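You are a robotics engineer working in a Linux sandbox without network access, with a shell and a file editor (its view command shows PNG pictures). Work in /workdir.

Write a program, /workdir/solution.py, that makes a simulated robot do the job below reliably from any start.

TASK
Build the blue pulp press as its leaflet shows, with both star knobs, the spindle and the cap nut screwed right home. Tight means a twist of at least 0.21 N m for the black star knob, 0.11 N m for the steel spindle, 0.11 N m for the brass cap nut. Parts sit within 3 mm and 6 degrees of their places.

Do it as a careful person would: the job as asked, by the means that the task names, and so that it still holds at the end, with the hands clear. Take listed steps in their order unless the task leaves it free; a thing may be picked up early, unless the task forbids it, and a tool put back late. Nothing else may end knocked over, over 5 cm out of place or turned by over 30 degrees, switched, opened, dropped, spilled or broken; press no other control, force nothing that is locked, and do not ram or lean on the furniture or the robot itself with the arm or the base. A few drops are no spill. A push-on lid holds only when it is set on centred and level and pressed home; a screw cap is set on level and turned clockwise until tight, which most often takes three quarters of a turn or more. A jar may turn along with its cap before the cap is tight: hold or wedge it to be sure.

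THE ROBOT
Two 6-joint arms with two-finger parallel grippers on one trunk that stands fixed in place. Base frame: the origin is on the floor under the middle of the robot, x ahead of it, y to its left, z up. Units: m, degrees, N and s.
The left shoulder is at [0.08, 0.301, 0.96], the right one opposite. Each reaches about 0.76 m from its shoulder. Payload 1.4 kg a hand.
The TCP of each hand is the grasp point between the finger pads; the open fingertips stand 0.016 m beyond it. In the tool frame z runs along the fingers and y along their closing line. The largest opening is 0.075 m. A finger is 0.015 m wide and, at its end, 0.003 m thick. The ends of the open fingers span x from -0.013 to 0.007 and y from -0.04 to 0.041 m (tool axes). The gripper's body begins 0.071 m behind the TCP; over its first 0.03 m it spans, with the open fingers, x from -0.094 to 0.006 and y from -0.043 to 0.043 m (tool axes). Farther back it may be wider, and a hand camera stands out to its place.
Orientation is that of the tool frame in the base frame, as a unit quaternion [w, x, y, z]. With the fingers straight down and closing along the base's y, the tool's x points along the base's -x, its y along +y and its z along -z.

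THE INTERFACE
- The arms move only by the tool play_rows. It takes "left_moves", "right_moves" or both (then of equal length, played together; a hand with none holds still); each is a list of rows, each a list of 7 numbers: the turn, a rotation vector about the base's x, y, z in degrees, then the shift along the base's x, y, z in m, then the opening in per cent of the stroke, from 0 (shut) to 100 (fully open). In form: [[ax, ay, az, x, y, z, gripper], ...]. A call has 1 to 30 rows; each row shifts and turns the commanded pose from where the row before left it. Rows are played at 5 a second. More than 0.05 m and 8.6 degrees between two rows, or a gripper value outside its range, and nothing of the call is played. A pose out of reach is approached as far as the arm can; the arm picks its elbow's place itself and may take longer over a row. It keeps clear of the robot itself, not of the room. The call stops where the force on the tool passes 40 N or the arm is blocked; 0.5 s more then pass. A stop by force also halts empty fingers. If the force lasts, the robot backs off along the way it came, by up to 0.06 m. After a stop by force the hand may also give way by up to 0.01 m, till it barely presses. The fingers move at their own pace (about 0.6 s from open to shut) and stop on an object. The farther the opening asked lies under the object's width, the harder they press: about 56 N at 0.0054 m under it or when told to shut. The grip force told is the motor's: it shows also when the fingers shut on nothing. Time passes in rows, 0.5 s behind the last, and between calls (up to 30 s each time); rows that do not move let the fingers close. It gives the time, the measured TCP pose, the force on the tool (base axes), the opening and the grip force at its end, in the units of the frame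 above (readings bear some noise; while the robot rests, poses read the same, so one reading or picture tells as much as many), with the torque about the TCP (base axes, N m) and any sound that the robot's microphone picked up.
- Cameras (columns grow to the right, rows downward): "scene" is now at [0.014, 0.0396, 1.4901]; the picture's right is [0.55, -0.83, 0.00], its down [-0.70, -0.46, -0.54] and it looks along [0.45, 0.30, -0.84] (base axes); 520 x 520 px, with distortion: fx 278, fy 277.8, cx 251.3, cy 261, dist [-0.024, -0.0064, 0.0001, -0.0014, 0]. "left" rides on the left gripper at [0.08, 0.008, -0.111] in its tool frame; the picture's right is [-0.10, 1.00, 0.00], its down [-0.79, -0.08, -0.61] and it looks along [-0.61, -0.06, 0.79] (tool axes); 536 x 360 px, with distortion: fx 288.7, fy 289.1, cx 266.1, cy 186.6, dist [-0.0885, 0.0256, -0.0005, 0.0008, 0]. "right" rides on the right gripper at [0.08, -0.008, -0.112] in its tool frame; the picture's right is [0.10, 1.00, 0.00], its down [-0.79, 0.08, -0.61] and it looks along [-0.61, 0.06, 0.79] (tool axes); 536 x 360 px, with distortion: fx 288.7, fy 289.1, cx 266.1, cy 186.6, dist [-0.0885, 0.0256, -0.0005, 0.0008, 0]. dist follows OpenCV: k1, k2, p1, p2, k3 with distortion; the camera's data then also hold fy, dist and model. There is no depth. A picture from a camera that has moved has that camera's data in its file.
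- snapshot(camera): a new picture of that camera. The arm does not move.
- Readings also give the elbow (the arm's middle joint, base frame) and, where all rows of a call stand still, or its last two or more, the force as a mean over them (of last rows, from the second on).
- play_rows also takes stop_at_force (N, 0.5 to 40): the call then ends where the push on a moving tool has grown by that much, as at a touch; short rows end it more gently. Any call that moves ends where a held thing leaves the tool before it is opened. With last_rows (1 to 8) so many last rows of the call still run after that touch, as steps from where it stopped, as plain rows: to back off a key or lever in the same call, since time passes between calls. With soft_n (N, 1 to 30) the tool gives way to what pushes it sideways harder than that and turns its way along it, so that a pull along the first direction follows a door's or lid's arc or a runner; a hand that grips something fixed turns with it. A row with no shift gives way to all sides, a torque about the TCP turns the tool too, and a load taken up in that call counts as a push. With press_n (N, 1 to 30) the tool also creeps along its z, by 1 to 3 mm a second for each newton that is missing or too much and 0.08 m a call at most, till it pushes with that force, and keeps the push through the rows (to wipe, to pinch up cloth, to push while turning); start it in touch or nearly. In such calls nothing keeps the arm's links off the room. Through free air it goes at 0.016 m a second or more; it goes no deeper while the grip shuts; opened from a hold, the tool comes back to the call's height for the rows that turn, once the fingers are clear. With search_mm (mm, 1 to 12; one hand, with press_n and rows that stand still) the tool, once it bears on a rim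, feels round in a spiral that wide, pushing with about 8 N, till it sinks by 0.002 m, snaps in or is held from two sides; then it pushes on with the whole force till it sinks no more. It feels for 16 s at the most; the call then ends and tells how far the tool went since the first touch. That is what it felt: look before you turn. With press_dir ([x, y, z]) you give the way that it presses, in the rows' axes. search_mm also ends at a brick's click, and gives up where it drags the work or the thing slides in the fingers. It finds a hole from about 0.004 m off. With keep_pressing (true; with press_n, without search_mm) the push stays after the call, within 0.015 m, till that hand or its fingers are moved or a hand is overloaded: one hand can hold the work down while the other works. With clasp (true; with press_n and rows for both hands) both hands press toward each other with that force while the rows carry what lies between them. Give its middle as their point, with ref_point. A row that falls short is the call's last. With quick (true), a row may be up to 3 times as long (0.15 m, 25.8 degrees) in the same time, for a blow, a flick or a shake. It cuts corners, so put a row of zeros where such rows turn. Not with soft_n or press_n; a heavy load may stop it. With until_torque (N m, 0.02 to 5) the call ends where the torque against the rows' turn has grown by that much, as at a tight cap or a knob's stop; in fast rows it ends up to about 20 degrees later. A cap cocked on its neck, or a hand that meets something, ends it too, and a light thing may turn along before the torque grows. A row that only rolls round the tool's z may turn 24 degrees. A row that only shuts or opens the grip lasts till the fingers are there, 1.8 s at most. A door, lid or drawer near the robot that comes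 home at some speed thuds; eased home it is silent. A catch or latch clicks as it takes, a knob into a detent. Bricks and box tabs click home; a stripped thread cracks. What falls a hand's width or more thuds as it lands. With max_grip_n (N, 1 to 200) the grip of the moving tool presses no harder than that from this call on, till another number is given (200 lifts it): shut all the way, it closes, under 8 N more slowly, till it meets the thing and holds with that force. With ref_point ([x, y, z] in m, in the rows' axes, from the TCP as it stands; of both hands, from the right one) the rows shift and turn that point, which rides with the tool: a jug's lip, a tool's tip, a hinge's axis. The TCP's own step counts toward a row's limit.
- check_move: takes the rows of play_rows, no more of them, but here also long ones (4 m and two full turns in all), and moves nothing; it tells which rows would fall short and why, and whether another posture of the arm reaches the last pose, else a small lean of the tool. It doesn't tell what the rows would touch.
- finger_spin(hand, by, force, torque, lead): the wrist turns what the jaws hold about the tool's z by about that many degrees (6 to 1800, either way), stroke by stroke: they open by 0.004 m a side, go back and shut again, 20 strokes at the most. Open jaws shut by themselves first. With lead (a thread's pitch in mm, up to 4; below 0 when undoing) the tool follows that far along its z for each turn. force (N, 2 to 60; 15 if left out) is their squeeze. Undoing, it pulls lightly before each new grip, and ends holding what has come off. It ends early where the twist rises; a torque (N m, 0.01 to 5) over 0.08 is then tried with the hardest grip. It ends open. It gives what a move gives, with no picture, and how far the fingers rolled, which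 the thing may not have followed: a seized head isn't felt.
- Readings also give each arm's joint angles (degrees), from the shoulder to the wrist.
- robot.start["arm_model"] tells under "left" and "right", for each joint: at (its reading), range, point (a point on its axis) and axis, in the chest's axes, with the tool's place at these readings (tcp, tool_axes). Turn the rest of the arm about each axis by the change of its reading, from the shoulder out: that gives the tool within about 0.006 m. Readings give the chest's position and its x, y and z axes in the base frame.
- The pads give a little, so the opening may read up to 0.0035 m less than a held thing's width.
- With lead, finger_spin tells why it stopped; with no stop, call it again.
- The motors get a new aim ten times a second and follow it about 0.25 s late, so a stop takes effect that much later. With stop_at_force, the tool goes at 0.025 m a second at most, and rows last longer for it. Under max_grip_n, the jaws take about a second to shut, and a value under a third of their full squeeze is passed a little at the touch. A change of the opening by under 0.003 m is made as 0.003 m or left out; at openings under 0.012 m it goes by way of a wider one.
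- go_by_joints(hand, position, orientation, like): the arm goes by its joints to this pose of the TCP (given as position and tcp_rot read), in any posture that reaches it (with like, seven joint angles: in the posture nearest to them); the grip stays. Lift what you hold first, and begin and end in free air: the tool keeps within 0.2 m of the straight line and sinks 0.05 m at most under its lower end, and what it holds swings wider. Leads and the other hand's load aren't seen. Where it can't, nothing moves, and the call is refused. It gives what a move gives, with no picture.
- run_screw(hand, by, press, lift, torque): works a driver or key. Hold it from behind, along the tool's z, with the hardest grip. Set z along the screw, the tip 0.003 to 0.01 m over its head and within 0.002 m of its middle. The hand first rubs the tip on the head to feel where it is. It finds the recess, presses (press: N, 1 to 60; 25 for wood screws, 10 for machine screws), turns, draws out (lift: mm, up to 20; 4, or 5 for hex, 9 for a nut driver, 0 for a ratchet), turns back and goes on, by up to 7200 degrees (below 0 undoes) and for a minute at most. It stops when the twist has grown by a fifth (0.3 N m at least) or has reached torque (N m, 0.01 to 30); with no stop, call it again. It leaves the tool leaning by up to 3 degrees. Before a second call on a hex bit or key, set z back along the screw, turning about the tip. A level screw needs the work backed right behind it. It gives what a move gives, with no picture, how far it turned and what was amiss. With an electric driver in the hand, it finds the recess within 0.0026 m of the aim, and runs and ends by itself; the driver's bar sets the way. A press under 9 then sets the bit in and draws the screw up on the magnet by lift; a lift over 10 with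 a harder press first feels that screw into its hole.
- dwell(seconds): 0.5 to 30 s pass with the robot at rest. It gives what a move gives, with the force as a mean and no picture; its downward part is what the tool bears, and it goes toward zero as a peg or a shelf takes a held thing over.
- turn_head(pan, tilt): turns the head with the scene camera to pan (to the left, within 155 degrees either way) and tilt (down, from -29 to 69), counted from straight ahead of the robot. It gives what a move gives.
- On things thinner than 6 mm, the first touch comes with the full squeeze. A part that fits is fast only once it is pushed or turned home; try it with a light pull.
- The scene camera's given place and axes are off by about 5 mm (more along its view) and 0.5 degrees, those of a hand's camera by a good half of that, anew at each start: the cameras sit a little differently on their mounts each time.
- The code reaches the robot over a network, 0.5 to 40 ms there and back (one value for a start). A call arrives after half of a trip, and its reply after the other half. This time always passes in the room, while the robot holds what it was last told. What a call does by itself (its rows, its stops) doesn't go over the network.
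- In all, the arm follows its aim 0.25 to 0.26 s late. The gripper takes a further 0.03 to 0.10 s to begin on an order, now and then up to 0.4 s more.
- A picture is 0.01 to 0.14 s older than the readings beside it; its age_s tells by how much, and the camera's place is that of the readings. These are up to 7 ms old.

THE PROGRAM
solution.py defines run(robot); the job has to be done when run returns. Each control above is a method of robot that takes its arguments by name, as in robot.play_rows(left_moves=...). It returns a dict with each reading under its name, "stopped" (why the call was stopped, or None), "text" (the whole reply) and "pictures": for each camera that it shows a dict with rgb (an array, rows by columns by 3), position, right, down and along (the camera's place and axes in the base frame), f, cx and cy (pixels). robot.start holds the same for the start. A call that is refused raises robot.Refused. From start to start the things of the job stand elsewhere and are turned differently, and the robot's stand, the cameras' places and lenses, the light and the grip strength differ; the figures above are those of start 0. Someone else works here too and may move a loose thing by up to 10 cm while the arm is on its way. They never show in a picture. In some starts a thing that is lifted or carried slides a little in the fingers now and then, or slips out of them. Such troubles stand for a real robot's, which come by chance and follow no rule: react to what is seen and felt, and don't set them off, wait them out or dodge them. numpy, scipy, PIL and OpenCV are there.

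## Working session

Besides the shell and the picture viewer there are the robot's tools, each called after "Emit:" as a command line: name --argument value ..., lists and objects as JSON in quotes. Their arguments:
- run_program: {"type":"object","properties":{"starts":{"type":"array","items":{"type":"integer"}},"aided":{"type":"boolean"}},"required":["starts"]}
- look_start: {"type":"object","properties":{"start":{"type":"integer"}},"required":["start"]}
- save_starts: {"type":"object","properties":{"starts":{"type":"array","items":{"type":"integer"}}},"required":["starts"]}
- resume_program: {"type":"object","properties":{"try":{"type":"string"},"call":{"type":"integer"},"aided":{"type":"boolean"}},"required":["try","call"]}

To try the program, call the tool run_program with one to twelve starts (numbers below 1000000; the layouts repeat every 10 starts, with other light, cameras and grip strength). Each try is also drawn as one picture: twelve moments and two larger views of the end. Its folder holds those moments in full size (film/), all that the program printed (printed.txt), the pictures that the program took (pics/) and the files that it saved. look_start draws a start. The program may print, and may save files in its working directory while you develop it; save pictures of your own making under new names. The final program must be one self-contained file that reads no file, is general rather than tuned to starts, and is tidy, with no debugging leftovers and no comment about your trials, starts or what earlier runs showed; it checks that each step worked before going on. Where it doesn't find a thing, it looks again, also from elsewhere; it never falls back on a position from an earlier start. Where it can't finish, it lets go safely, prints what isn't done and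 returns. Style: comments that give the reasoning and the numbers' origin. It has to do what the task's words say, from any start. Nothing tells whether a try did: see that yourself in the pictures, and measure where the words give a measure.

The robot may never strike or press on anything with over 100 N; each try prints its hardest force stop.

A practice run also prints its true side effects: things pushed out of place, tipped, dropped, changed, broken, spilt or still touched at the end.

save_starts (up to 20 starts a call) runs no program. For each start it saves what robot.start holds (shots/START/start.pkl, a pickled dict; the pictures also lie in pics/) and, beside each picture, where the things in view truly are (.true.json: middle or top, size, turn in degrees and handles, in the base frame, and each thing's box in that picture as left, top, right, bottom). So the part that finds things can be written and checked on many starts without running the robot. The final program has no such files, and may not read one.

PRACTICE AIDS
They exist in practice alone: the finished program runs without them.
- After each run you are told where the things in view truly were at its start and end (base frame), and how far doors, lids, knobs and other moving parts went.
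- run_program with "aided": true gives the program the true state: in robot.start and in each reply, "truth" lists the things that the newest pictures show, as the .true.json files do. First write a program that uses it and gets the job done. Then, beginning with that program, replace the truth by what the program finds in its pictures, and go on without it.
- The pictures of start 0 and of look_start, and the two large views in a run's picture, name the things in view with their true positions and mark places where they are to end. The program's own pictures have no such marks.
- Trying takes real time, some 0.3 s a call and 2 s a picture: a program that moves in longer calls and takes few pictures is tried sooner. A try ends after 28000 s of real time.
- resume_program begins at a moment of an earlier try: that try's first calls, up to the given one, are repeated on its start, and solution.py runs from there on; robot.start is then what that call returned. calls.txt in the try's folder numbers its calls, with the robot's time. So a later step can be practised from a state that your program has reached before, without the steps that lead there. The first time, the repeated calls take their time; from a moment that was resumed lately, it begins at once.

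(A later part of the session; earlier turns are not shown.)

```bash
cd /workdir && cat src/60_room.py src/70_survey.py
```

```text
# ------------------------------------------------------------ finding a way through the room

ROOMY = 0.025       # clearance on the way: at speed the hand strays by a good centimetre
PARKED = np.array([0, -35, 100, 80, 90, 0.0])   # folded over the shoulder, out of all views


class Room:
    """What stands where, and how the arms get about between it."""

    def __init__(self, robot):
        self.robot = robot
        self.arms = [Arm(robot, name) for name in SIDES]
        self.head = Frame(camera_pose(robot.start["pictures"]["scene"]))
        self.things, self.clutter, self.fences = [], None, []
        self.table = 0.74           # a usual table; the first pictures measure it
        self.surveyed = False
        self.dice = np.random.default_rng(0)

    def note(self, *what):
        pass

    def other(self, arm):
        return self.arms[arm is self.arms[0]]

    def look(self, arm=None):
        """A picture from an arm's hand, or else from the head."""
        name = arm.name if arm else "scene"
        picture = self.robot.snapshot(camera=name)["pictures"][name]
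        return View(picture, Frame(arm.mount, arm.hand) if arm else self.head,
                    *self.in_the_way(arm))

    def in_the_way(self, looking):
        hands, balls = [TRUNK], [np.zeros((0, 4))]
        for arm in self.arms:
            hands.append(Thing("hand", hand_shape(arm.opening), np.eye(4), arm.hand))
            if arm is not looking:
                centres, radii = arm.balls(arm.q)
                balls.append(np.c_[centres, radii + 3 * MM])
        return hands, np.concatenate(balls)

    def clearance(self, arm, Q, riders, ignore=(), alone=False):
        """The room round the arm at each of the joint angles Q, up to ROOMY."""
        centres, radii = arm.balls(Q, riders)
        P, r = centres.reshape(-1, 3), np.tile(radii, len(Q))
        # Till the table has been surveyed, anything up to the rods' height may stand on it.
        # After that its height is known better than any thing's place, hence the 4 mm.
        floor = self.table + (-4 * MM if self.surveyed else ROD_TOP * MM)
        room = np.minimum(P[:, 2] - floor - r, ROOMY)
        for thing in self.things + [TRUNK]:
            if thing is not arm.held and thing not in ignore:
                T, shape = thing.T, thing.shape
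                near = norm(P - carried(T, shape.centre)) < shape.radius + r + room
                if near.any():
                    room[near] = np.minimum(
                        room[near], shape.distance(carried(inverse(T), P[near])) - r[near])
        for outward, bottles, wall in self.fences:
            out = P @ outward + r
            over = P[:, 2] - r - self.table - 0.1
            room = np.minimum(room, np.minimum(wall - out, np.maximum(bottles - out, over)))
        if self.clutter:
            low = P[:, 2] - r < self.clutter.maxes[2] + ROOMY
            room[low] = np.minimum(room[low], self.clutter.query(
                P[low], distance_upper_bound=0.08)[0] - r[low] - 5 * MM)
        if not alone:
            # 20 mm more for the other arm, or the robot would take avoiding action itself.
            other = self.other(arm)
            C, R = other.balls(other.q, finger_balls(other.opening)[::3])
            near = (np.abs(P - P.clip(C.min(0), C.max(0))).max(1) < r + 0.09)
            room[near] = np.minimum(room[near], (cdist(P[near], C) - R).min(1) - r[near] - 0.02)
        return room.reshape(len(Q), -1).min(1)

    def route(self, arm, goal, roomy):
        """Corners of a clear path to the joint angles `goal`, or None. Detours are drawn at
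        random, upwards and towards the shoulder only: no picture vouches for the far side."""
        riders, ends = arm.riders(), np.array([arm.q, goal])
        tips = arm.pose(ends)[:, :3, 3]
        tight = self.clearance(arm, ends, riders)

        def clear(Q):
            # Near an end in a tight spot, the room has only to grow with the distance.
            away = cdist(arm.pose(Q)[:, :3, 3], tips)
            need = np.minimum((tight - 3 * MM + 12 * roomy * np.maximum(away - 0.03, 0)).min(1), roomy - MM)
            return self.clearance(arm, Q, riders) >= need

        def passable(a, b):
            n = 3 + int(np.abs(b - a) @ [0.5, 0.5, 0.4, 0.25, 0.2, 0.15] / 0.7)
            Q = np.linspace(a, b, n)
            return clear(Q[2::5]).all() and clear(Q).all()

        def shortest(Q):
            Q = np.r_[ends, Q]
            length, checked = cdist(*[Q * [1, 1, 0.8, 0.5, 0.4, 0.3]] * 2) + 3, set()
            while (before := dijkstra(length, indices=0, return_predecessors=True)[1])[1] >= 0:
                nodes = [1]
                while nodes[0] != 0:
                    nodes.insert(0, before[nodes[0]])
                for a, b in zip(nodes, nodes[1:]):
                    if (a, b) not in checked and not passable(Q[a], Q[b]):
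                        length[a, b] = length[b, a] = np.inf
                        break
                    checked.add((a, b))
                else:
                    return list(Q[nodes[1:]])
            return None

        if passable(*ends):
            return [goal]
        n = 400
        T = arm.pose(ends[0] + self.dice.uniform(-0.6, 1.6, (n, 1)).clip(0, 1) * (ends[1] - ends[0]))
        swing = turn("z", bearing(T[:, :3, 3] - shoulder(arm.side)))[:, :3, :3]
        step = self.dice.uniform([-1, -0.4, -0.1], [0.1, 0.4, 1], (n, 3))
        step *= self.dice.uniform(0.03, 0.3, (n, 1))
        T[:, :3, 3] += (swing @ step[..., None])[..., 0]
        over_ends = shift(z=np.array([0.03, 0.06, 0.1, 0.14, 0.18]))[:, None] @ arm.pose(ends)
        Q = arm.joints(np.r_[over_ends.reshape(-1, 4, 4), T])
        Q = Q[arm.leeway(Q) > 4]
        Q = Q[clear(Q)]
        folded = [PARKED + [q[0], 0, 0, 0, 0, 0] for q in ends]
        return shortest(Q[:24]) or shortest(np.r_[Q[:60], folded])

    def travel(self, arm, goal, insist=True):
        """Goes to the joint angles `goal`, the slower the less room there is. Tells whether
        there was a way."""
        arm.stand = arm.usual_stand
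        arm.renew()
        corners = arm.leeway(goal) > 0 and self.route(arm, goal, ROOMY)
        if not corners and insist and self.park(self.other(arm)):
            corners = self.route(arm, goal, ROOMY)
        if not corners and (insist or goal is PARKED):
            corners = arm.leeway(goal) > -2 and self.route(arm, goal, ROOMY / 2)
        if not corners and insist:
            raise Mishap(f"no clear way for the {arm.name} arm")
        for corner in corners or ():
            Q = np.linspace(arm.q, corner, 13)[1:]
            pace = np.clip(self.clearance(arm, Q, arm.riders()) / ROOMY, 0.3, 0.7 if arm.held else 1)
            last = corner is corners[-1] and goal is not PARKED
            arm.move(Q, pace, free=last, rest=3 * last)
        return bool(corners)

    def park(self, arm):
        """Folds an arm away; tells whether it moved."""
        return np.abs(arm.q - PARKED).max() > 5 and self.travel(arm, PARKED, insist=False)

    def vantages(self, arm, target, near, far, n=12000):
        """Random clear joint angles from which the hand's camera faces a point, with the
        cameras' poses. The point lies above the fingertips in the picture, or between them."""
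        draw = lambda low, high: self.dice.uniform(low, high, n)
        heading = bearing(target - shoulder(arm.side)) + draw(-80, 80)
        T = (turn("z", heading) @ turn("y", -draw(-20, 65)) @ turn("x", draw(-15, 15)) @ DOWN)
        up = draw(-0.1, 0.45)
        ray = unit(np.c_[draw(-1, 1) * np.where(up > 0.25, 0.35, 0.08), -up, np.ones(n)])
        T[:, :3, 3] = target - (T @ arm.mount @ shift(*(ray.T * draw(near, far))))[:, :3, 3]
        Q = arm.joints(T)
        Q = Q[(arm.leeway(Q) > 6) & (Q[:, 1] > PARKED[1] - 10)][:400]
        Q = Q[self.clearance(arm, Q, arm.riders()) >= ROOMY - MM] if len(Q) else Q
        return Q, arm.pose(Q) @ arm.mount

    def share_in_view(self, arm, cameras, P):
        """For each pose of a hand's camera, the share of the points that it would show past
        its own fingers. The picture spans 40 degrees to each side and 30 upwards."""
        C = carried(inverse(cameras), P).reshape(-1, 3)
        shown = (np.abs(C[:, :2]) < C[:, 2:] * [0.85, 0.58]).all(1)
        shown[shown] = ~hand_shape(arm.opening).hides(carried(arm.mount, C[shown]), arm.mount[:3, 3])
        return shown.reshape(len(cameras), -1).mean(1)


# ------------------------------------------------------ getting to know robot and table

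class Survey(Room):
    """Finds the base, measures the robot's own errors against it, then finds the parts."""

    def find_base(self):
        pan, tilt = self.robot.start["head pan, tilt"]
        for more in (0, 25, -25):
            if more:
                self.robot.turn_head(pan=pan + more, tilt=tilt)
            view = self.look()
            chart = Chart([view], shift(0.48, 0, self.table), (0.8, 1.4))
            for T in chart.candidates("base", np.eye(4), range(-180, 180, 5), 3):
                base = Thing("base", SHAPES["base"], T)
                found = fit([view], [base], [base], {base: spread((0, 0, 3), (5, 5, 10))},
                            (4, 3, 3, 2, 2))[0]
                if found[base] > 0.5 and chart.colour_share(base, []) > 0.6:
                    self.base, self.things, self.table = base, [base], T[2, 3]
                    self.guess = base.T
                    self.fence_in(carried(base.T, [[-0.35, 0, 0], [0.35, 0, 0]]))
                    return view
        raise Mishap("the base is nowhere to be seen")

    def fence_in(self, P):
        """Only the room between the parts and the arms is known to be free. To the sides of
        it there may be bottles (0.1 m high), and farther out a wall."""
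        self.fences = []
        for outward in np.outer((-1, 1), self.base.T[:3, 0]):
            parts = (P @ outward).max()
            parked = [arm.balls(PARKED, finger_balls(WIDEST)) for arm in self.arms]
            arms = max((centres @ outward + radii).max() for centres, radii in parked)
            self.fences.append((outward, parts + 0.07, max(parts + 0.11, arms + 0.04)))

    def fit_mount(self, arm, views):
        """The camera's true place on the hand, from where its pictures show the fingers."""
        camera, copies = Frame(arm.mount), [copy.copy(view) for view in views]
        for view in copies:
            view.camera, view.hands, view.balls = camera, [], view.balls[:0]
        fingers = Thing("fingers", finger_outlines(arm.side, arm.opening), np.eye(4))
        fit(copies, [fingers], [], {camera: spread(0.3, 4)}, (16, 16, 12, 12, 8, 8, 5, 5, 3, 2, 2))
        arm.mount = camera.T
        for view in views:
            seen_from = view.camera.T
            view.camera.local = arm.mount
            view.camera.parent.T = seen_from @ inverse(arm.mount)

    def sight_base(self, arm, visited):
        """Takes a picture of the whole base from a posture unlike those visited, and finds
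        from it where the hand truly is. The readings may be 6 degrees off at first."""
        centre = carried(self.base.T, [0, -0.02, 0.04])
        Q, cameras = self.vantages(arm, centre, 0.22, 0.55)
        distance = norm(cameras[:, :3, 3] - centre)
        merit = self.share_in_view(arm, cameras, carried(self.base.T, self.base.shape.skin[::9]))
        merit = merit ** 3 / distance ** 2
        if visited:
            merit *= cdist(Q * [2, 1, 1, 1, 1, 0.5], np.array(visited) * [2, 1, 1, 1, 1, 0.5]).min(1)
        self.travel(arm, Q[merit.argmax()])
        view, hand = self.look(arm), arm.hand
        right, down, along = view.camera.T[:3, :3].T
        eye, aim = view.eye - hand.T[:3, 3], centre - hand.T[:3, 3]
        for step, n in ((0.5, 12), (0.3, 3)):
            hunt([view], [self.base], self.things, hand, twist_grid(
                (turning(right, step, eye), n), (turning(down, step, eye), n),
                (turning(unit(aim - eye), 3 * step, eye), 2)))
        found, _, doubt = fit([view], [self.base], self.things, {hand: spread(2, 12)})
        return view, found[self.base], doubt[hand]

    def solve_offsets(self, sightings):
        """The arms' errors and the base's pose that explain all sightings of the base best.
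        The sizes expected of them were measured against the level table; flexing leaves
        about 0.6 mm and 0.15 degrees that none of them explains."""
        taken = [(self.arms.index(arm), angles, inverse(self.base.T) @ view.camera.parent.T,
                  np.linalg.inv(np.linalg.cholesky(doubt + spread(0.15, 0.6) ** 2)))
                 for arm, angles, view, doubt in sightings]

        def errors(x):
            offsets = x[:12].reshape(2, 6) * [1.3, 0.8, 0.8, 1.8, 1.8, 1.8]
            askew = x[12:24].reshape(2, 6) @ spread((0.4, 0.4, 0), (6, 6, 2)) - [0, 1.1, 0, 0, 0, 0]
            seats = [shift(*shoulder(arm.side)) for arm in self.arms]
            stands = [nudged(T, twist) @ inverse(T) for T, twist in zip(seats, askew)]
            return offsets, stands, nudged(self.guess, spread((0, 0, 1), (10, 10, 8))[:, 2:] @ x[24:])

        def misfit(x):
            offsets, stands, base = errors(x)
            return np.concatenate([x] + [
                weight @ gap(base @ seen, stands[i] @ tool_pose(self.arms[i].side, angles + offsets[i]))
                for i, angles, seen, weight in taken])

        x = least_squares(misfit, np.zeros(28), loss="soft_l1", f_scale=2).x
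        offsets, stands, self.base.T = errors(x)
        self.table = self.base.T[2, 3]
        for (_, _, view, _), (_, _, seen, _) in zip(sightings, taken):
            view.camera.parent.T = self.base.T @ seen
        for arm, offset, stand in zip(self.arms, offsets, stands):
            arm.offset, arm.stand, arm.usual_stand = offset, stand, stand
            arm.renew()
        return misfit(x)

    def calibrate(self):
        """Six good sightings for each arm; returns their pictures."""
        sightings = []
        for arm in self.arms:
            visited, views = [], []
            while len(views) < 6:
                if len(visited) == 12:
                    raise Mishap(f"the {arm.name} hand gets no clear picture of the base")
                view, found, doubt = self.sight_base(arm, visited)
                visited.append(arm.q)
                if found > 0.5:
                    views.append(view)
                    sightings.append((arm, arm.q - arm.offset, view, doubt))
                    self.fit_mount(arm, views)
                    self.solve_offsets(sightings)
            self.park(arm)
        return [view for _, _, view, _ in sightings]

    def glance(self, point, span=0.12, earlier=()):
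        """A picture of the table for `span` round a point, from as near and as steeply above
        as the nearer arm gets, and from elsewhere than the `earlier` pictures."""
        arm = min(self.arms, key=lambda a: norm(shoulder(a.side) - point))
        self.park(self.other(arm))
        arm.asked = WIDEST
        Q, cameras = self.vantages(arm, point, 0.09 + 1.3 * span, 0.5, 30000)
        if len(Q) == 0:
            raise Mishap(f"the {arm.name} hand gets no view of the table")
        x, y = grid(*[np.linspace(-span, span, 7)] * 2)
        P, eyes = point + np.c_[x, y, 0 * x + 0.01], cameras[:, :3, 3]
        merit = self.share_in_view(arm, cameras, P) ** 2 * (eyes - point)[:, 2] / norm(eyes - point) ** 3
        for view in earlier:
            merit *= np.minimum(norm(unit(eyes - point) - unit(view.eye - point)), 0.6)
        best = np.argsort(-merit)[:30]
        merit = [merit[k] * in_sight(P, eyes[k], self.things, np.zeros((0, 4))).mean() ** 2 for k in best]
        self.travel(arm, Q[best[np.argmax(merit)]])
        return self.place_view(self.look(arm))

    def find_leaflet(self, views):
        """The board that carries the leaflet leans behind the press. Its drawings would pass
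        for parts, and the hands must stay off it."""
        board = Thing("leaflet", SHAPES["leaflet"], self.base.T @ shift(y=0.2))
        known, back = [self.base, board], self.base.T[:3, 1]
        hunt(views, [board], known, board, twist_grid((sliding(back, 3), 30), (turning(UP, 0.7), 25)))
        hunt(views, [board], known, board,
             twist_grid((sliding(board.T[:3, 0], 2), 100), (sliding(back, 2), 2)))
        if fit(views, [board], known, {board: spread((0, 0, 1), (5, 5, 0))}, (4, 3, 2))[0][board] > 0.5:
            self.things.append(board)

    def likeness(self, thing, views):
        """Lays a thing on the pictures that show it best; tells how well it fits them."""
        known = [t for t in self.things if t is not thing] + [thing]
        best = sorted(views, key=lambda v: -v.edges(thing, known)[3].sum())[:5]
        found, in_view, _ = fit(best, [thing], known, {thing: spread((0, 0, 8), (4, 4, 0))},
                                (4, 3, 2, 2))
        return found[thing] * (in_view[thing] > 15)

    def named(self, name):
        return [t for t in self.things if t.name == name]

    def vacant(self, thing):
        """Whether a thing could lie there: in front of the leaflet, and not inside another."""
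        behind = any(carried(inverse(t.T), thing.T[:3, 3])[1] > 0.02 for t in self.named("leaflet"))
        return not behind and not any(overlap(thing, other) for other in self.things)

    def spot(self, name, chart):
        """The part that a chart shows, or None. Where the part truly is, at least 0.43 of
        its edges were found in trials; chance matches stayed below that."""
        if name == "spindle":
            return self.spot_spindle(chart)
        guesses = [Thing(name, SHAPES[name], T)
                   for T in chart.candidates(name, np.eye(4), YAWS.get(name, [0]), 12)]
        matches = [(0.425, None)]
        for thing in list(filter(self.vacant, guesses))[:4]:
            merit = self.likeness(thing, chart.views) * min(chart.colour_share(thing, self.things) / 0.5, 1)
            matches += [(merit, thing)] * self.vacant(thing)
        self.note("spot", name, [m for m, _ in matches[1:]])
        return max(matches, key=lambda match: match[0])[1]

    def match_spindle(self, views, point, reach):
        """The spindle's best pose within `reach` mm of a point on the table, and its merit.
        It may lie on the table or on the holder's plate, or stand in the holder's socket."""
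        x, y = grid(*[np.arange(-reach, reach + 1, 2) * MM] * 2)
        moves, poses = np.c_[x, y, 0 * x], shift(*point) @ turn("z", np.arange(0, 360, 6)) @ LYING
        for holder in self.named("holder"):
            on_plate = holder.shape.distance(carried(inverse(holder.T), point + moves + 3 * MM * UP)) < 0
            moves[on_plate, 2] = 7.5 * MM
        matches = []
        for poses, moves in [(poses, moves)] + [
                ([t.T @ at(y=52, z=10)], np.zeros((1, 3))) for t in self.named("holder")]:
            merits = sum(spindle_merits(view, self.things, poses, moves) for view in views)
            i, j = np.unravel_index(merits.argmax(), merits.shape)
            matches.append((merits[i, j], Thing("spindle", SHAPES["spindle"], shift(*moves[j]) @ poses[i])))
        return max(matches, key=lambda match: match[0])

    def spot_spindle(self, chart):
        """From afar it is no more than a glint: so the hand goes for a close look at each."""
        places = [T @ inverse(LYING) for T in chart.candidates("spindle", LYING, range(0, 180, 6), 12)
                  if self.vacant(Thing("spindle", SHAPES["spindle"], T))]
        points, seen, best = [T[:3, 3] for T in places], [], (8, None)
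        points.sort(key=lambda p: norm(p - self.base.T[:3, 3]) > 0.36)      # bottles glint, too
        for point in points[:6] + [carried(t.T, [0, 0.052, 0]) for t in self.named("holder")]:
            if best[0] < 45 and all(norm(point - p) > 0.03 for p in seen):
                seen.append(point)
                views = [self.glance(point, 0.06)]
                merit, thing = self.match_spindle(views, point, 36)
                if merit > 5:
                    views.append(self.glance(spot_under(thing, self.table), 0.05, views))
                    merit, thing = self.match_spindle(views, point, 36)
                    fit(views, [thing], self.things + [thing], {thing: spread((0, 0, 3), (2, 2, 0))}, (4, 3, 2))
                self.note("spindle", views, [thing], merit)
                if merit > best[0] and not any(overlap(thing, t) for t in self.things if t.name != "holder"):
                    best = merit, thing
        return best[1]

    def chart(self, views, origin, size, boldly=False):
        """What is known is left out of the pictures. But the spindle may lie on the holder,
        and a part that is still missing may stand in front of the leaflet's drawings."""
        kept = ("holder", "leaflet") if boldly else ("holder",)
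        return Chart(views, origin, size, [t for t in self.things if t.name not in kept])

    def find_clutter(self, views):
        """Other things on the table: where all pictures see a colour that no known part has."""
        chart = Chart(views, self.base.T, (1.3, 0.5), self.things)
        solid, points = True, [np.array([[0, 0, 0.0]])]
        for z in range(8, 140, 16):
            solid = solid & (chart.layer(z, "vivid").real > 0.8)
            i, j = np.nonzero(cv2.erode(np.uint8(solid), np.ones((3, 3)))[::2, ::2])
            points += [chart.place(2 * i, 2 * j, (z + more) * MM)[:, :3, 3] for more in (0, 16)]
        self.clutter = cKDTree(np.concatenate(points))

    def place_view(self, view):
        """Corrects a hand's picture by the things that are known."""
        known = [t for t in self.things if t.name not in ("leaflet", "spindle")]
        if known:
            hand, (right, down, _) = view.camera.parent, view.camera.T[:3, :3].T
            hunt([view], known, self.things, hand, twist_grid((sliding(right, 1.2), 5), (sliding(down, 1.2), 5)))
            fit([view], known, self.things, {hand: spread(0.4, 3)}, (6, 4, 3, 2))
        return view

    def overview(self, earlier=()):
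        """Pictures of the table on both sides of the press, and behind it if it's not the
        first time."""
        places = [(x, y) for x in (-0.25, 0.27) for y in (-0.1, 0.1)]
        if earlier:
            places = (places + [(-0.06, 0.1), (0.06, 0.1)]) + self.dice.uniform(-0.04, 0.04, (6, 2))
        return [self.glance(carried(self.base.T, [x, y, 0]), earlier=earlier[-6:]) for x, y in places]

    def find_again(self, thing):
        """Looks for a thing that has been moved or dropped: round its last place from two
        sides, then all over the table."""
        group = [t for t in self.things if thing in t.chain()]
        last, views = spot_under(thing, self.table), []
        self.things = [t for t in self.things if t not in group]
        try:
            for attempt in range(4):
                wide = attempt > 1
                views += self.overview(views) if wide else [self.glance(last, earlier=views)]
                region = (self.base.T, TABLE) if wide else (shift(*last), (0.34, 0.34))
                for boldly in (False, True):
                    found = self.spot(thing.name, self.chart(views, *region, boldly))
                    self.note("again", views[-1:], [found or thing], bool(found))
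                    if found:
                        thing.parent, thing.local = None, found.T
                        self.extent = np.r_[self.extent, [thing.T[:3, 3]]]
                        self.fence_in(self.extent)
                        return
            raise Mishap(f"the {thing.name} is nowhere to be seen")
        finally:
            self.things += group

    def survey(self):
        for arm in self.arms:
            self.park(arm)
        views = [self.find_base()] + self.calibrate()
        fit(views[:1], [self.base], self.things, {self.head: spread(0.5, 5)})
        views += self.overview()
        self.find_leaflet(views)
        for attempt in range(6):
            # Each round leaves out what the ones before have found: the faintest parts come last.
            for names in (("yoke", "holder", "ram", "wheel", "knob", "nut", "dish", "basket", "disc"),
                          ("cup", "pillar")):
                chart = self.chart(views, self.base.T, TABLE, boldly=attempt % 2)
                for name in names:
                    for _ in range(self.lacking(name)):
                        self.things += filter(None, [self.spot(name, chart)])
            if not any(self.lacking(name) for name in PARTS if name != "spindle"):
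                break
            if attempt % 2:
                views += self.overview(views)
        self.find_clutter(views)
        for attempt in range(3):
            if self.lacking("spindle"):
                views += self.overview(views) if attempt else []
                self.things += filter(None, [self.spot("spindle", self.chart(views, self.base.T, TABLE))])
        self.stake_out()
        return views

    def lacking(self, name):
        return (len(PARTS[name].seats) if name in PARTS else 1) - len(self.named(name))

    def stake_out(self):
        """Between the parts' places there is sure to be table to put things down on."""
        self.extent = np.array([t.T[:3, 3] for t in self.things if t.name != "leaflet"])
        x, y = grid(*[np.arange(-0.5, 0.5, 0.01)] * 2)
        P, sides = carried(self.base.T, np.c_[x, y, 0 * x]), ConvexHull(self.extent[:, :2]).equations
        self.bench = P[(P[:, :2] @ sides[:, :2].T + sides[:, 2]).max(1) < 0]
        self.fence_in(self.extent)
        self.surveyed = True


UP = np.array([0, 0, 1.0])
LYING = at(z=14.5) @ turn("y", 90) @ at(z=-45)      # the spindle, balanced on its collar
YAWS = dict(knob=range(0, 72, 12), dish=range(0, 360, 10), yoke=range(0, 180, 5),
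            holder=range(0, 360, 5), base=range(0, 360, 5))
TABLE = (0.9, 0.48)     # the region round the press that is searched for parts


def spot_under(thing, table):
    return np.r_[carried(thing.T, thing.shape.centre)[:2], table]


def overlap(a, b):
    inside = b.shape.distance(carried(inverse(b.T) @ a.T, a.shape.skin)) < -1 * MM
    apart = norm(carried(a.T, a.shape.centre) - carried(b.T, b.shape.centre))
    return inside.mean() > 0.1 or (apart < 15 * MM and "holder" not in (a.name, b.name))
```

```bash
cd /workdir && cat src/75_planning.py src/80_handling.py
```

```text
# -------------------------------------------------------------------- choosing the grasps
# The press stands too far off for fingers that point straight down. So the hand is tilted
# about its closing line: the pads stay upright, and a part stays as level as it was taken.

PINCH = np.array([0, 0, 8 * MM])    # where the pads hold a part, in the tool's frame
SPINS = np.arange(0.0, 360, 7.5)


class Grasp(NamedTuple):
    unspun: np.ndarray      # the tool's pose in the part's frame
    width: float

    def tool(self, spin):
        return turn("z", spin) @ self.unspun

    def gape(self, spare):
        return min(self.width + spare, WIDEST)


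@functools.cache
def grasps(name):
    """All ways to hold a part, and a table over them and the spins about the part's axis
    of how good they are: 0 where the hand would meet the part short of its pads."""
    part, pinch = PARTS[name], shift(*-PINCH)
    found = [Grasp(at(z=part.pinch) @ turn("y", -tilt) @ DOWN @ pinch, part.width * MM)
             for tilt in range(-180, 180, 5)]
    if name == "spindle":
        # Where it lies across the reach, the fingertips take its collar by the two faces.
        found += [Grasp(at(16, z=45) @ turn("y", -90) @ turn("z", roll) @ pinch, 16 * MM)
                  for roll in (90, -90)]
    good = np.zeros((len(found), len(SPINS)))
    for row, grasp in zip(good, found):
        balls = np.r_[finger_balls(grasp.width + 4 * MM), body_balls(1)[3]]
        P = carried(grasp.tool(SPINS), balls[:, :3]).reshape(-1, 3)
        row[:] = (SHAPES[name].distance(P).reshape(len(SPINS), -1) > balls[:, 3]).all(1)
    return found, good


class Carry(NamedTuple):
    """One pick and place: the spins are about the part's axis, at its start and its goal."""
    arm: Arm
    grasp: Grasp
    spin: float
    spin_there: float
    origin: np.ndarray      # where the part is taken from
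    stop: np.ndarray        # a resting place on the way, or None for the part's seat


class Planner(Survey):

    setbacks = 0        # with each one the choice gets more random, so as not to repeat it

    def ease(self, arm, tools, opening, rises, thing):
        """How comfortably an arm reaches tool poses, and those `rises` above them: 0 where
        it can't, and 1 with 15 degrees to each joint's limit and 8 mm round the hand."""
        Q = arm.joints(shift(z=np.array(rises))[:, None] @ tools)
        ease = np.clip((arm.leeway(Q).min(0) - 2) / 13, 0, 1)
        for q in Q:
            if ease.any():
                room = self.clearance(arm, q[ease > 0], finger_balls(opening), [thing], alone=True)
                ease[ease > 0] = np.minimum(ease[ease > 0], np.clip((room - MM) / (7 * MM), 0, 1))
        return ease

    def holds(self, thing, T, rise=0.05, spare=0.018):
        """The ease of a part's grasps at the pose T: a table over arms, grasps and spins."""
        found, good = grasps(thing.name)
        tools = T @ np.array([grasp.tool(SPINS) for grasp in found])
        # A tilt of 25 degrees reaches well and leaves the camera a good view. Pads that lean
        # by over 30 degrees can't get round a lying part.
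        good = good * (1 - (155 - lean(tools)) ** 2 / 8000) * (lean(tools) > 105)
        good *= np.abs(tools[..., 2, 1]) < 0.5
        table = np.zeros((len(self.arms),) + good.shape)
        for ease, arm in zip(table, self.arms):
            for width in {grasp.width for grasp in found}:
                chosen = (good > 0) & np.array([[grasp.width == width] for grasp in found])
                ease[chosen] = good[chosen] * self.ease(
                    arm, tools[chosen], min(width + spare, WIDEST), (0, rise / 2, rise), thing)
        return table * self.dice.uniform(1 - min(0.25 * self.setbacks, 0.8), 1, table.shape[:2] + (1,))

    def resting_places(self, thing):
        """Poses in which a part could be put down for a new grasp: among the places where
        the parts first lay, the free one that is handiest for each arm, and for both."""
        P = self.bench
        room = np.min([t.shape.distance(carried(inverse(t.T), P + [0, 0, 5 * MM]))
                       for t in self.things if t is not thing], 0) - thing.shape.radius
        away = np.array([norm((P - shoulder(arm.side))[:, :2]) for arm in self.arms])
        rest = LYING if thing.name == "spindle" else np.eye(4)
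        yaws = np.arange(0.0, 360, 30) if thing.name in ("spindle", "dish", "yoke") else np.zeros(1)
        places = []
        for distance in (*away, away.max(0)):
            merit = np.minimum(room, 0.07) - 0.5 * np.abs(distance - 0.35) - 9 * (room < 0.012)
            if merit.max() > -1:
                places += list(shift(*P[merit.argmax()]) @ turn("z", yaws) @ rest)
        return places

    def plan(self, thing, seat, begun=None):
        """The next carry towards a part's seat, or None if no hand gets at the part. A carry
        that was `begun` and went wrong is given a new end on the table."""
        part, found = PARTS[thing.name], grasps(thing.name)[0]
        period = len(SPINS) // part.turns if part.turns else 1

        def kept(table):
            # A part keeps its grasp through a carry, but for the spins that look alike.
            return neighbourly(table).reshape(-1, len(SPINS) // period, period)

        def link(a, b):
            return np.sqrt(a.max(1) * b.max(1))

        start = kept(self.holds(thing, thing.T))
        goal, stop = kept(self.holds(thing, seat.T, part.entry * MM + 0.03, 0.008)), None
        direct = link(start, goal).max()
        if begun:
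            held = np.zeros((len(self.arms), len(found), len(SPINS)))
            held[self.arms.index(begun.arm), [g is begun.grasp for g in found], SPINS == begun.spin] = 1
            start, direct = kept(held), -1
        if direct < 0.45 and start.any():
            places = self.resting_places(thing) + ([begun.origin] if begun else [])
            tables = [kept(self.holds(thing, T)) for T in places]
            onward = [link(a, goal).max() for a in tables]
            onward = [max(onward[i], *[0.6 * min(link(a, b).max(), more) for b, more in zip(tables, onward)])
                      for i, a in enumerate(tables)]
            merit = [0.6 * np.sqrt(link(start, a).max() * more) for a, more in zip(tables, onward)]
            self.note("staging", direct, max(merit, default=0), max(onward, default=0))
            if max(merit, default=0) > direct:
                goal, stop = tables[np.argmax(merit)], places[np.argmax(merit)]
        merit = link(start, goal)
        if not merit.any():
            return None
        row, column = np.unravel_index(merit.argmax(), merit.shape)
        spins = [SPINS[table[row, :, column].argmax() * period + column] for table in (start, goal)]
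        self.note("plan", thing.name, merit.max(), row // len(found), row % len(found) * 5 - 180, *spins, stop is None)
        return Carry(self.arms[row // len(found)], found[row % len(found)], *spins,
                     begun.origin if begun else thing.T, stop)

    def plan_strokes(self, thing, seat):
        """The arm, the grasp and the run of spins that turn a part best. A long stroke saves
        regrips, but its ends must not be awkward."""
        table = self.holds(thing, seat.T, PARTS[thing.name].thread * MM + 0.03, 0.012)
        worst, best = table, (0,)
        for n in range(1, 19):
            worst = np.minimum(worst, np.roll(table, n, -1))
            merit = np.minimum(worst, 0.55) * n / (n + 4) + 0.05 * worst
            if merit.max() > best[0]:
                best = (merit.max(), n, *np.unravel_index(merit.argmax(), merit.shape))
        if not best[0]:
            raise Mishap(f"no hand can turn the {thing.name}")
        _, n, side, row, first = best
        self.note("strokes", thing.name, best[0], side, row * 5 - 180, SPINS[first], n * 7.5)
        return self.arms[side], grasps(thing.name)[0][row], SPINS[first] - SPINS[:n + 1]


def neighbourly(ease):
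    """Prefers the middle of a range of good spins."""
    return np.where(ease > 0, 0.6 * ease + 0.4 * np.mean(
        [np.roll(ease, k, -1) for k in range(-4, 5)], 0), 0)


# ------------------------------------------------------------------- taking and setting down

FAIR = np.array([2.5, 2.5, 3, 1.2 * MM, 1.2 * MM, 3 * MM])      # near enough for open fingers


def top(thing):
    return carried(thing.T, thing.shape.skin)[:, 2].max()


def height(thing, seat):
    return carried(inverse(seat.T), thing.T[:3, 3])[2]


def slack(part):
    """How well a part is lined up before it goes in. The yoke's eyes are 75 mm from its
    middle, so that 0.4 degrees of turn use up half of their play."""
    twist = {0: 8, 1: 2, 2: 0.4}[part.turns]
    return np.array([2, 2, twist, 0.45 * part.play * MM, 0.45 * part.play * MM, 2.5 * MM])


class Handling(Planner):

    def press(self):
        return [t for t in self.things if self.base in t.chain()]

    def eye_on(self, arm, thing, reach):
        """Finds, in a new picture, where a thing and its neighbours are from the hand.
        Returns the share of the thing's edges that it shows."""
        view = self.look(arm)
        others = [t for t in self.things if t is not thing and t.name not in ("leaflet", "spindle")
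                  and norm(t.T[:3, 3] - thing.T[:3, 3]) < 0.2 + t.shape.radius]
        hunt([view], self.press() if thing.parent else [thing], self.things, arm.hand,
             twist_grid(*[(sliding(axis, 1.5), reach) for axis in view.camera.T[:3, :2].T]))
        freedom = {t: spread((0, 0, 1), (2, 2, 0)) for t in others if t not in self.press()}
        freedom[arm.hand] = spread(0.4, 3)
        freedom[thing] = spread((0, 0, 5), (0.5, 0.5, 2) if thing.parent else (3, 3, 0))
        if thing.name == "knob":
            hunt([view], [thing], self.things, thing, twist_grid((turning(thing.T[:3, 2], 6), 6)))
        found = fit([view], [thing] + others, self.things, freedom, (6, 6, 4, 4, 3, 2, 2))[0]
        arm.believe()
        self.note("eye", view, others + [thing], found[thing])
        return found[thing]

    def surround(self, arm, thing, grasp, spin, spare):
        """Brings the open fingers down round a thing, along the plane of their pads."""
        def tool(rise):
            T = thing.T @ grasp.tool(spin)
            up = UP - T[2, 1] * T[:3, 1]
            return shift(*(rise * up / up[2])) @ T

        clear = max(top(thing) - carried(tool(0), PINCH)[2] + 0.018, 0.02)   # tips over its top
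        arm.asked = grasp.gape(spare)
        hovers = arm.joints(np.array([tool(clear + more) for more in (0.03, 0.02, 0.01, 0)]))
        self.travel(arm, hovers[np.minimum(arm.leeway(hovers), 3).argmax()])
        if self.eye_on(arm, thing, 6) < 0.3:
            raise Lost(thing, f"the {thing.name} is not where it was")
        arm.move(arm.line(tool(clear)), 0.5)
        if self.eye_on(arm, thing, 2) < 0.3:
            raise Lost(thing, f"the {thing.name} is not where it was")
        arm.trim(tool(clear), FAIR * [1, 1, 1, 1.5, 1.5, 2], PINCH, 5)
        arm.move(arm.line(tool(2 * MM)), 0.25)
        arm.trim(tool(0.5 * MM), np.r_[FAIR[:5], 1.2 * MM], PINCH, 6)

    def take(self, thing, carry):
        arm, grasp = carry.arm, carry.grasp
        self.surround(arm, thing, grasp, carry.spin, 0.018)
        arm.grip(0, PARTS[thing.name].squeeze)
        self.note("grip", gap(thing.T @ grasp.tool(carry.spin), arm.hand.T), arm.opening)
        if abs(arm.opening - (grasp.width - MM)) > 4 * MM:
            raise Lost(thing, f"the fingers missed the {thing.name}")
        rise = 0.05 if thing.parent is None else PARTS[thing.name].entry * MM + 0.03
        thing.attach(arm.hand)
        arm.held = thing
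        # The pads have centred it and set it square to themselves.
        planned, y = inverse(grasp.tool(carry.spin)), np.array([0, 1, 0])
        pivot = shift(*carried(inverse(planned), PINCH))
        off, axis = gap(planned @ pivot, thing.local @ pivot), planned[:3, 2] * (1 - y)
        off = np.r_[off[:3] * y + (off[:3] @ axis) * axis, off[3:] * (1 - y)]
        thing.local = nudged(planned @ pivot, off) @ inverse(pivot)
        arm.rise(rise, 0.4)
        self.check_hold(arm)

    def slip(self, arm, mm, degrees):
        """The freedom of a part between the pads: it may slide along them and swing about
        the closing line."""
        thing, (x, y, z) = arm.held, arm.hand.T[:3, :3].T
        pinch = carried(arm.hand.T, PINCH) - thing.T[:3, 3]
        spun = {"knob": 10, "dish": 2, "yoke": 1}.get(thing.name, 0)
        return np.array([sliding(x, mm), sliding(z, mm), turning(y, degrees, pinch),
                         sliding(y, 1 if thing.name == "knob" else 0.4), turning(x, 0.3, pinch),
                         turning(z, 0.3, pinch), turning(thing.T[:3, 2], spun)]).T

    def check_hold(self, arm):
        """Measures how the part lies in the fingers."""
        thing, view = arm.held, self.look(arm)
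        A = self.slip(arm, 1, 1.5).T
        hunt([view], [thing], [thing], thing, twist_grid(
            (A[0], 4), (A[1], 3), (A[2], 3), (A[6], 3 * (thing.name == "knob"))))
        found = fit([view], [thing], [thing], {thing: self.slip(arm, 1.5, 2)}, (6, 4, 4, 3, 2, 2))[0]
        self.note("hold", view, thing, found[thing])
        if found[thing] < 0.25:
            raise Mishap(f"the {thing.name} is not seen in the hand")

    def post_watcher(self, arm, point):
        """A hand's camera looks along its fingers and can't tell depth; so the other hand
        watches from the side. Returns the arms that have a view."""
        watcher, thing = self.other(arm), arm.held
        watcher.asked = WIDEST
        Q, cameras = self.vantages(watcher, point, 0.15, 0.36, 30000)
        eyes, own = cameras[:, :3, 3], carried(arm.hand.T, arm.mount[:3, 3]) - point
        skin = carried(thing.T, thing.shape.skin)
        P = np.r_[skin[::1 + len(skin) // 20], point + Tube.ring(0.02, 0)[0][::6]]
        hands, balls = self.in_the_way(watcher)
        known = [t for t in self.things if t is not thing] + [hands[1 + self.arms.index(arm)]]
        merit = self.share_in_view(watcher, cameras, P) ** 2 / norm(eyes - point)
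        merit *= 0.1 + np.abs(np.sin(np.radians(bearing(eyes - point) - bearing(own))))
        best = np.argsort(-merit)[:60]
        merit = [merit[k] * in_sight(P, eyes[k], known, balls).mean() ** 2 for k in best]
        for k in best[np.argsort(merit)[::-1][:3]]:
            if self.travel(watcher, Q[k], insist=False):
                return [arm, watcher]
        return [arm]

    def sight_press(self, arms, thing, freedom, reach):
        """Fits the hands and one part against the press, in new pictures. Returns the shares
        of the edges found of the press and of that part."""
        views = [self.look(arm) for arm in arms]
        press = [t for t in self.press() if t is not thing]
        for view in views if reach else ():
            hunt([view], press, self.things, view.camera.parent, twist_grid(
                *[(sliding(axis, 1.2), reach) for axis in view.camera.T[:3, :2].T]))
        free = {arm.hand: spread(0.4, 3) if reach else spread(0.2, 1.5) for arm in arms}
        free.update({t: spread((0, 0, 0.3), (0.3, 0.3, 0.3)) for t in press if t is not self.base})
        found, in_view, _ = fit(views, press + [thing], self.things, {**free, thing: freedom},
                                (6, 6, 4, 4, 3, 3, 2, 2))
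        for arm in arms:
            arm.believe()
        of_press = np.average([found[t] for t in press], weights=[in_view[t] for t in press])
        self.note("sight", views, press + [thing], (of_press, found[thing]))
        return of_press, found[thing]

    def sight_hold(self, arms, reach=0):
        thing = arms[0].held
        of_press, of_part = self.sight_press(arms, thing, self.slip(arms[0], 1.5, 2), reach)
        if of_press < 0.35:
            raise Lost(self.base, "the press is not where it was")
        if of_part < 0.35:
            self.check_hold(arms[0])

    def placing(self, carry, place):
        """The tool's pose that has the held part so high over a place, as it now lies in the
        fingers."""
        thing, turns = carry.arm.held, PARTS[carry.arm.held.name].turns
        turned = bearing((carry.grasp.tool(carry.spin_there) @ thing.local)[:3, 0])
        turned -= wrapped(turned, 360 / turns) if turns else 0
        return lambda rise: shift(z=rise) @ place.T @ turn("z", turned) @ inverse(thing.local)

    def set_down(self, carry):
        """Puts the held part on the table, aiming 5 mm under it to be sure of the touch."""
        arm, tool = carry.arm, self.placing(carry, Frame(carry.stop))
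        self.travel(arm, arm.joints(tool(0.04)))
        arm.move(arm.line(tool(0.008)), 0.3)
        arm.trim(tool(0.008), FAIR * [1, 1, 3, 3, 3, 1], PINCH, 4)
        arm.sink(0.013, PINCH)
        thing = self.release(arm, None, 0.04)
        thing.T = carry.stop @ turn("z", bearing((inverse(carry.stop) @ thing.T)[:3, 0]))

    def enter(self, arms, tool, seat):
        """Lines the held part up over its place and lowers it till its host guides it."""
        arm, thing = arms[0], arms[0].held
        part, hover = PARTS[thing.name], 4 * MM
        entry, free = part.entry * MM, (part.entry - part.thread) * MM
        aside = np.zeros(3)
        for _ in range(7):
            def poised():
                q = arm.joints(shift(*aside) @ tool(entry))
                return arm.pose(arm.sunk(q, -hover, thing.local[:3, 3]))

            for _ in range(3):
                if norm(gap(arm.hand.T, poised())[3:]) > 4 * MM:
                    arm.move([arm.joints(poised())], 0.15)
                left = arm.trim(poised(), slack(part), thing.local[:3, 3])
                self.sight_hold(arms)
                miss = gap(thing.T, poised() @ thing.local)
                self.note("miss", miss, left)
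                if np.abs(miss / slack(part)).max() < 1.4:
                    break
            over = height(thing, seat) - entry
            arm.sink(over + min(free + MM, 7 * MM), thing.local[:3, 3])
            depth = entry - height(thing, seat)
            self.note("depth", depth, gap(thing.T, seat.T))
            if depth > min(free - 1.5 * MM, 3.5 * MM):
                return
            arm.move([arm.sunk(arm.q, -hover - depth - 2 * MM, thing.local[:3, 3])], 0.15, free=False)
            # Should the pictures mislead, the next try is a little to one side.
            aside = np.r_[unit(self.dice.normal(size=2)), 0] * 0.6 * part.play * MM
        raise Mishap(f"the {thing.name} won't go in")

    def insert(self, carry, seat):
        arm, thing = carry.arm, carry.arm.held
        part, tool = PARTS[thing.name], self.placing(carry, seat)
        entry, rest = part.entry * MM, part.thread * MM
        self.travel(arm, arm.joints(tool(entry + 0.03)))
        arm.move(arm.line(tool(entry + 0.014)), 0.3)
        arms = self.post_watcher(arm, carried(seat.T, [0, 0, entry]))
        self.sight_hold(arms, 6)
        self.enter(arms, tool, seat)
        if height(thing, seat) > rest + 4 * MM:
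            arm.move(arm.line(tool(rest + 2 * MM)), 0.2, free=False)
        # Its guide leaves it some play, and the plays of a stack add up: so centre it.
        centred = tool(height(thing, seat))
        arm.trim(centred, FAIR * [1, 1, 1, 0.7, 0.7, 1], thing.local[:3, 3], 4)
        arm.sink(max(height(thing, seat) - rest, 0) + 2 * MM, thing.local[:3, 3])
        self.note("seat", gap(thing.T, seat.T))
        self.release(arm, self.base, np.clip(entry + 0.03, 0.04, 0.07))
        self.check_seat(arms, thing, seat, rest)

    def check_seat(self, arms, thing, seat, rise):
        """Makes sure that a part sits `rise` over its seat, with a margin on what the task allows."""
        spin = bearing((inverse(seat.T) @ thing.T)[:3, 0])
        thing.T = seat.T @ shift(z=rise) @ turn("z", spin)
        found = self.sight_press(arms, thing, spread((1.5, 1.5, 3), (1.5, 1.5, 2)), 2)[1]
        off, turns = gap(seat.T @ shift(z=rise), thing.T), PARTS[thing.name].turns
        spin = bearing((inverse(seat.T) @ thing.T)[:3, 0])
        self.note("set", thing.name, off[3:] * 1e3, lean(thing.T), spin, found)
        if found < 0.3:
            raise Lost(thing, f"the {thing.name} is not seen in its place")
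        if (norm(off[3:5]) > 2.3 * MM or abs(off[5]) > (2 + 3 * (rise > 0)) * MM or lean(thing.T) > 4
                or turns and abs(wrapped(spin, 360 / turns)) > 4.5):
            raise Mishap(f"the {thing.name} sits askew")
        thing.T = seat.T @ shift(*inverse(seat.T)[:3, :3] @ off[3:] * [1, 1, rise > 0]) @ shift(z=rise) @ turn("z", spin)

    def release(self, arm, parent, rise):
        thing = arm.held
        arm.relax()
        arm.grip(arm.opening + 0.01)
        arm.held = None
        thing.attach(parent)
        arm.rise(rise)
        return thing
```

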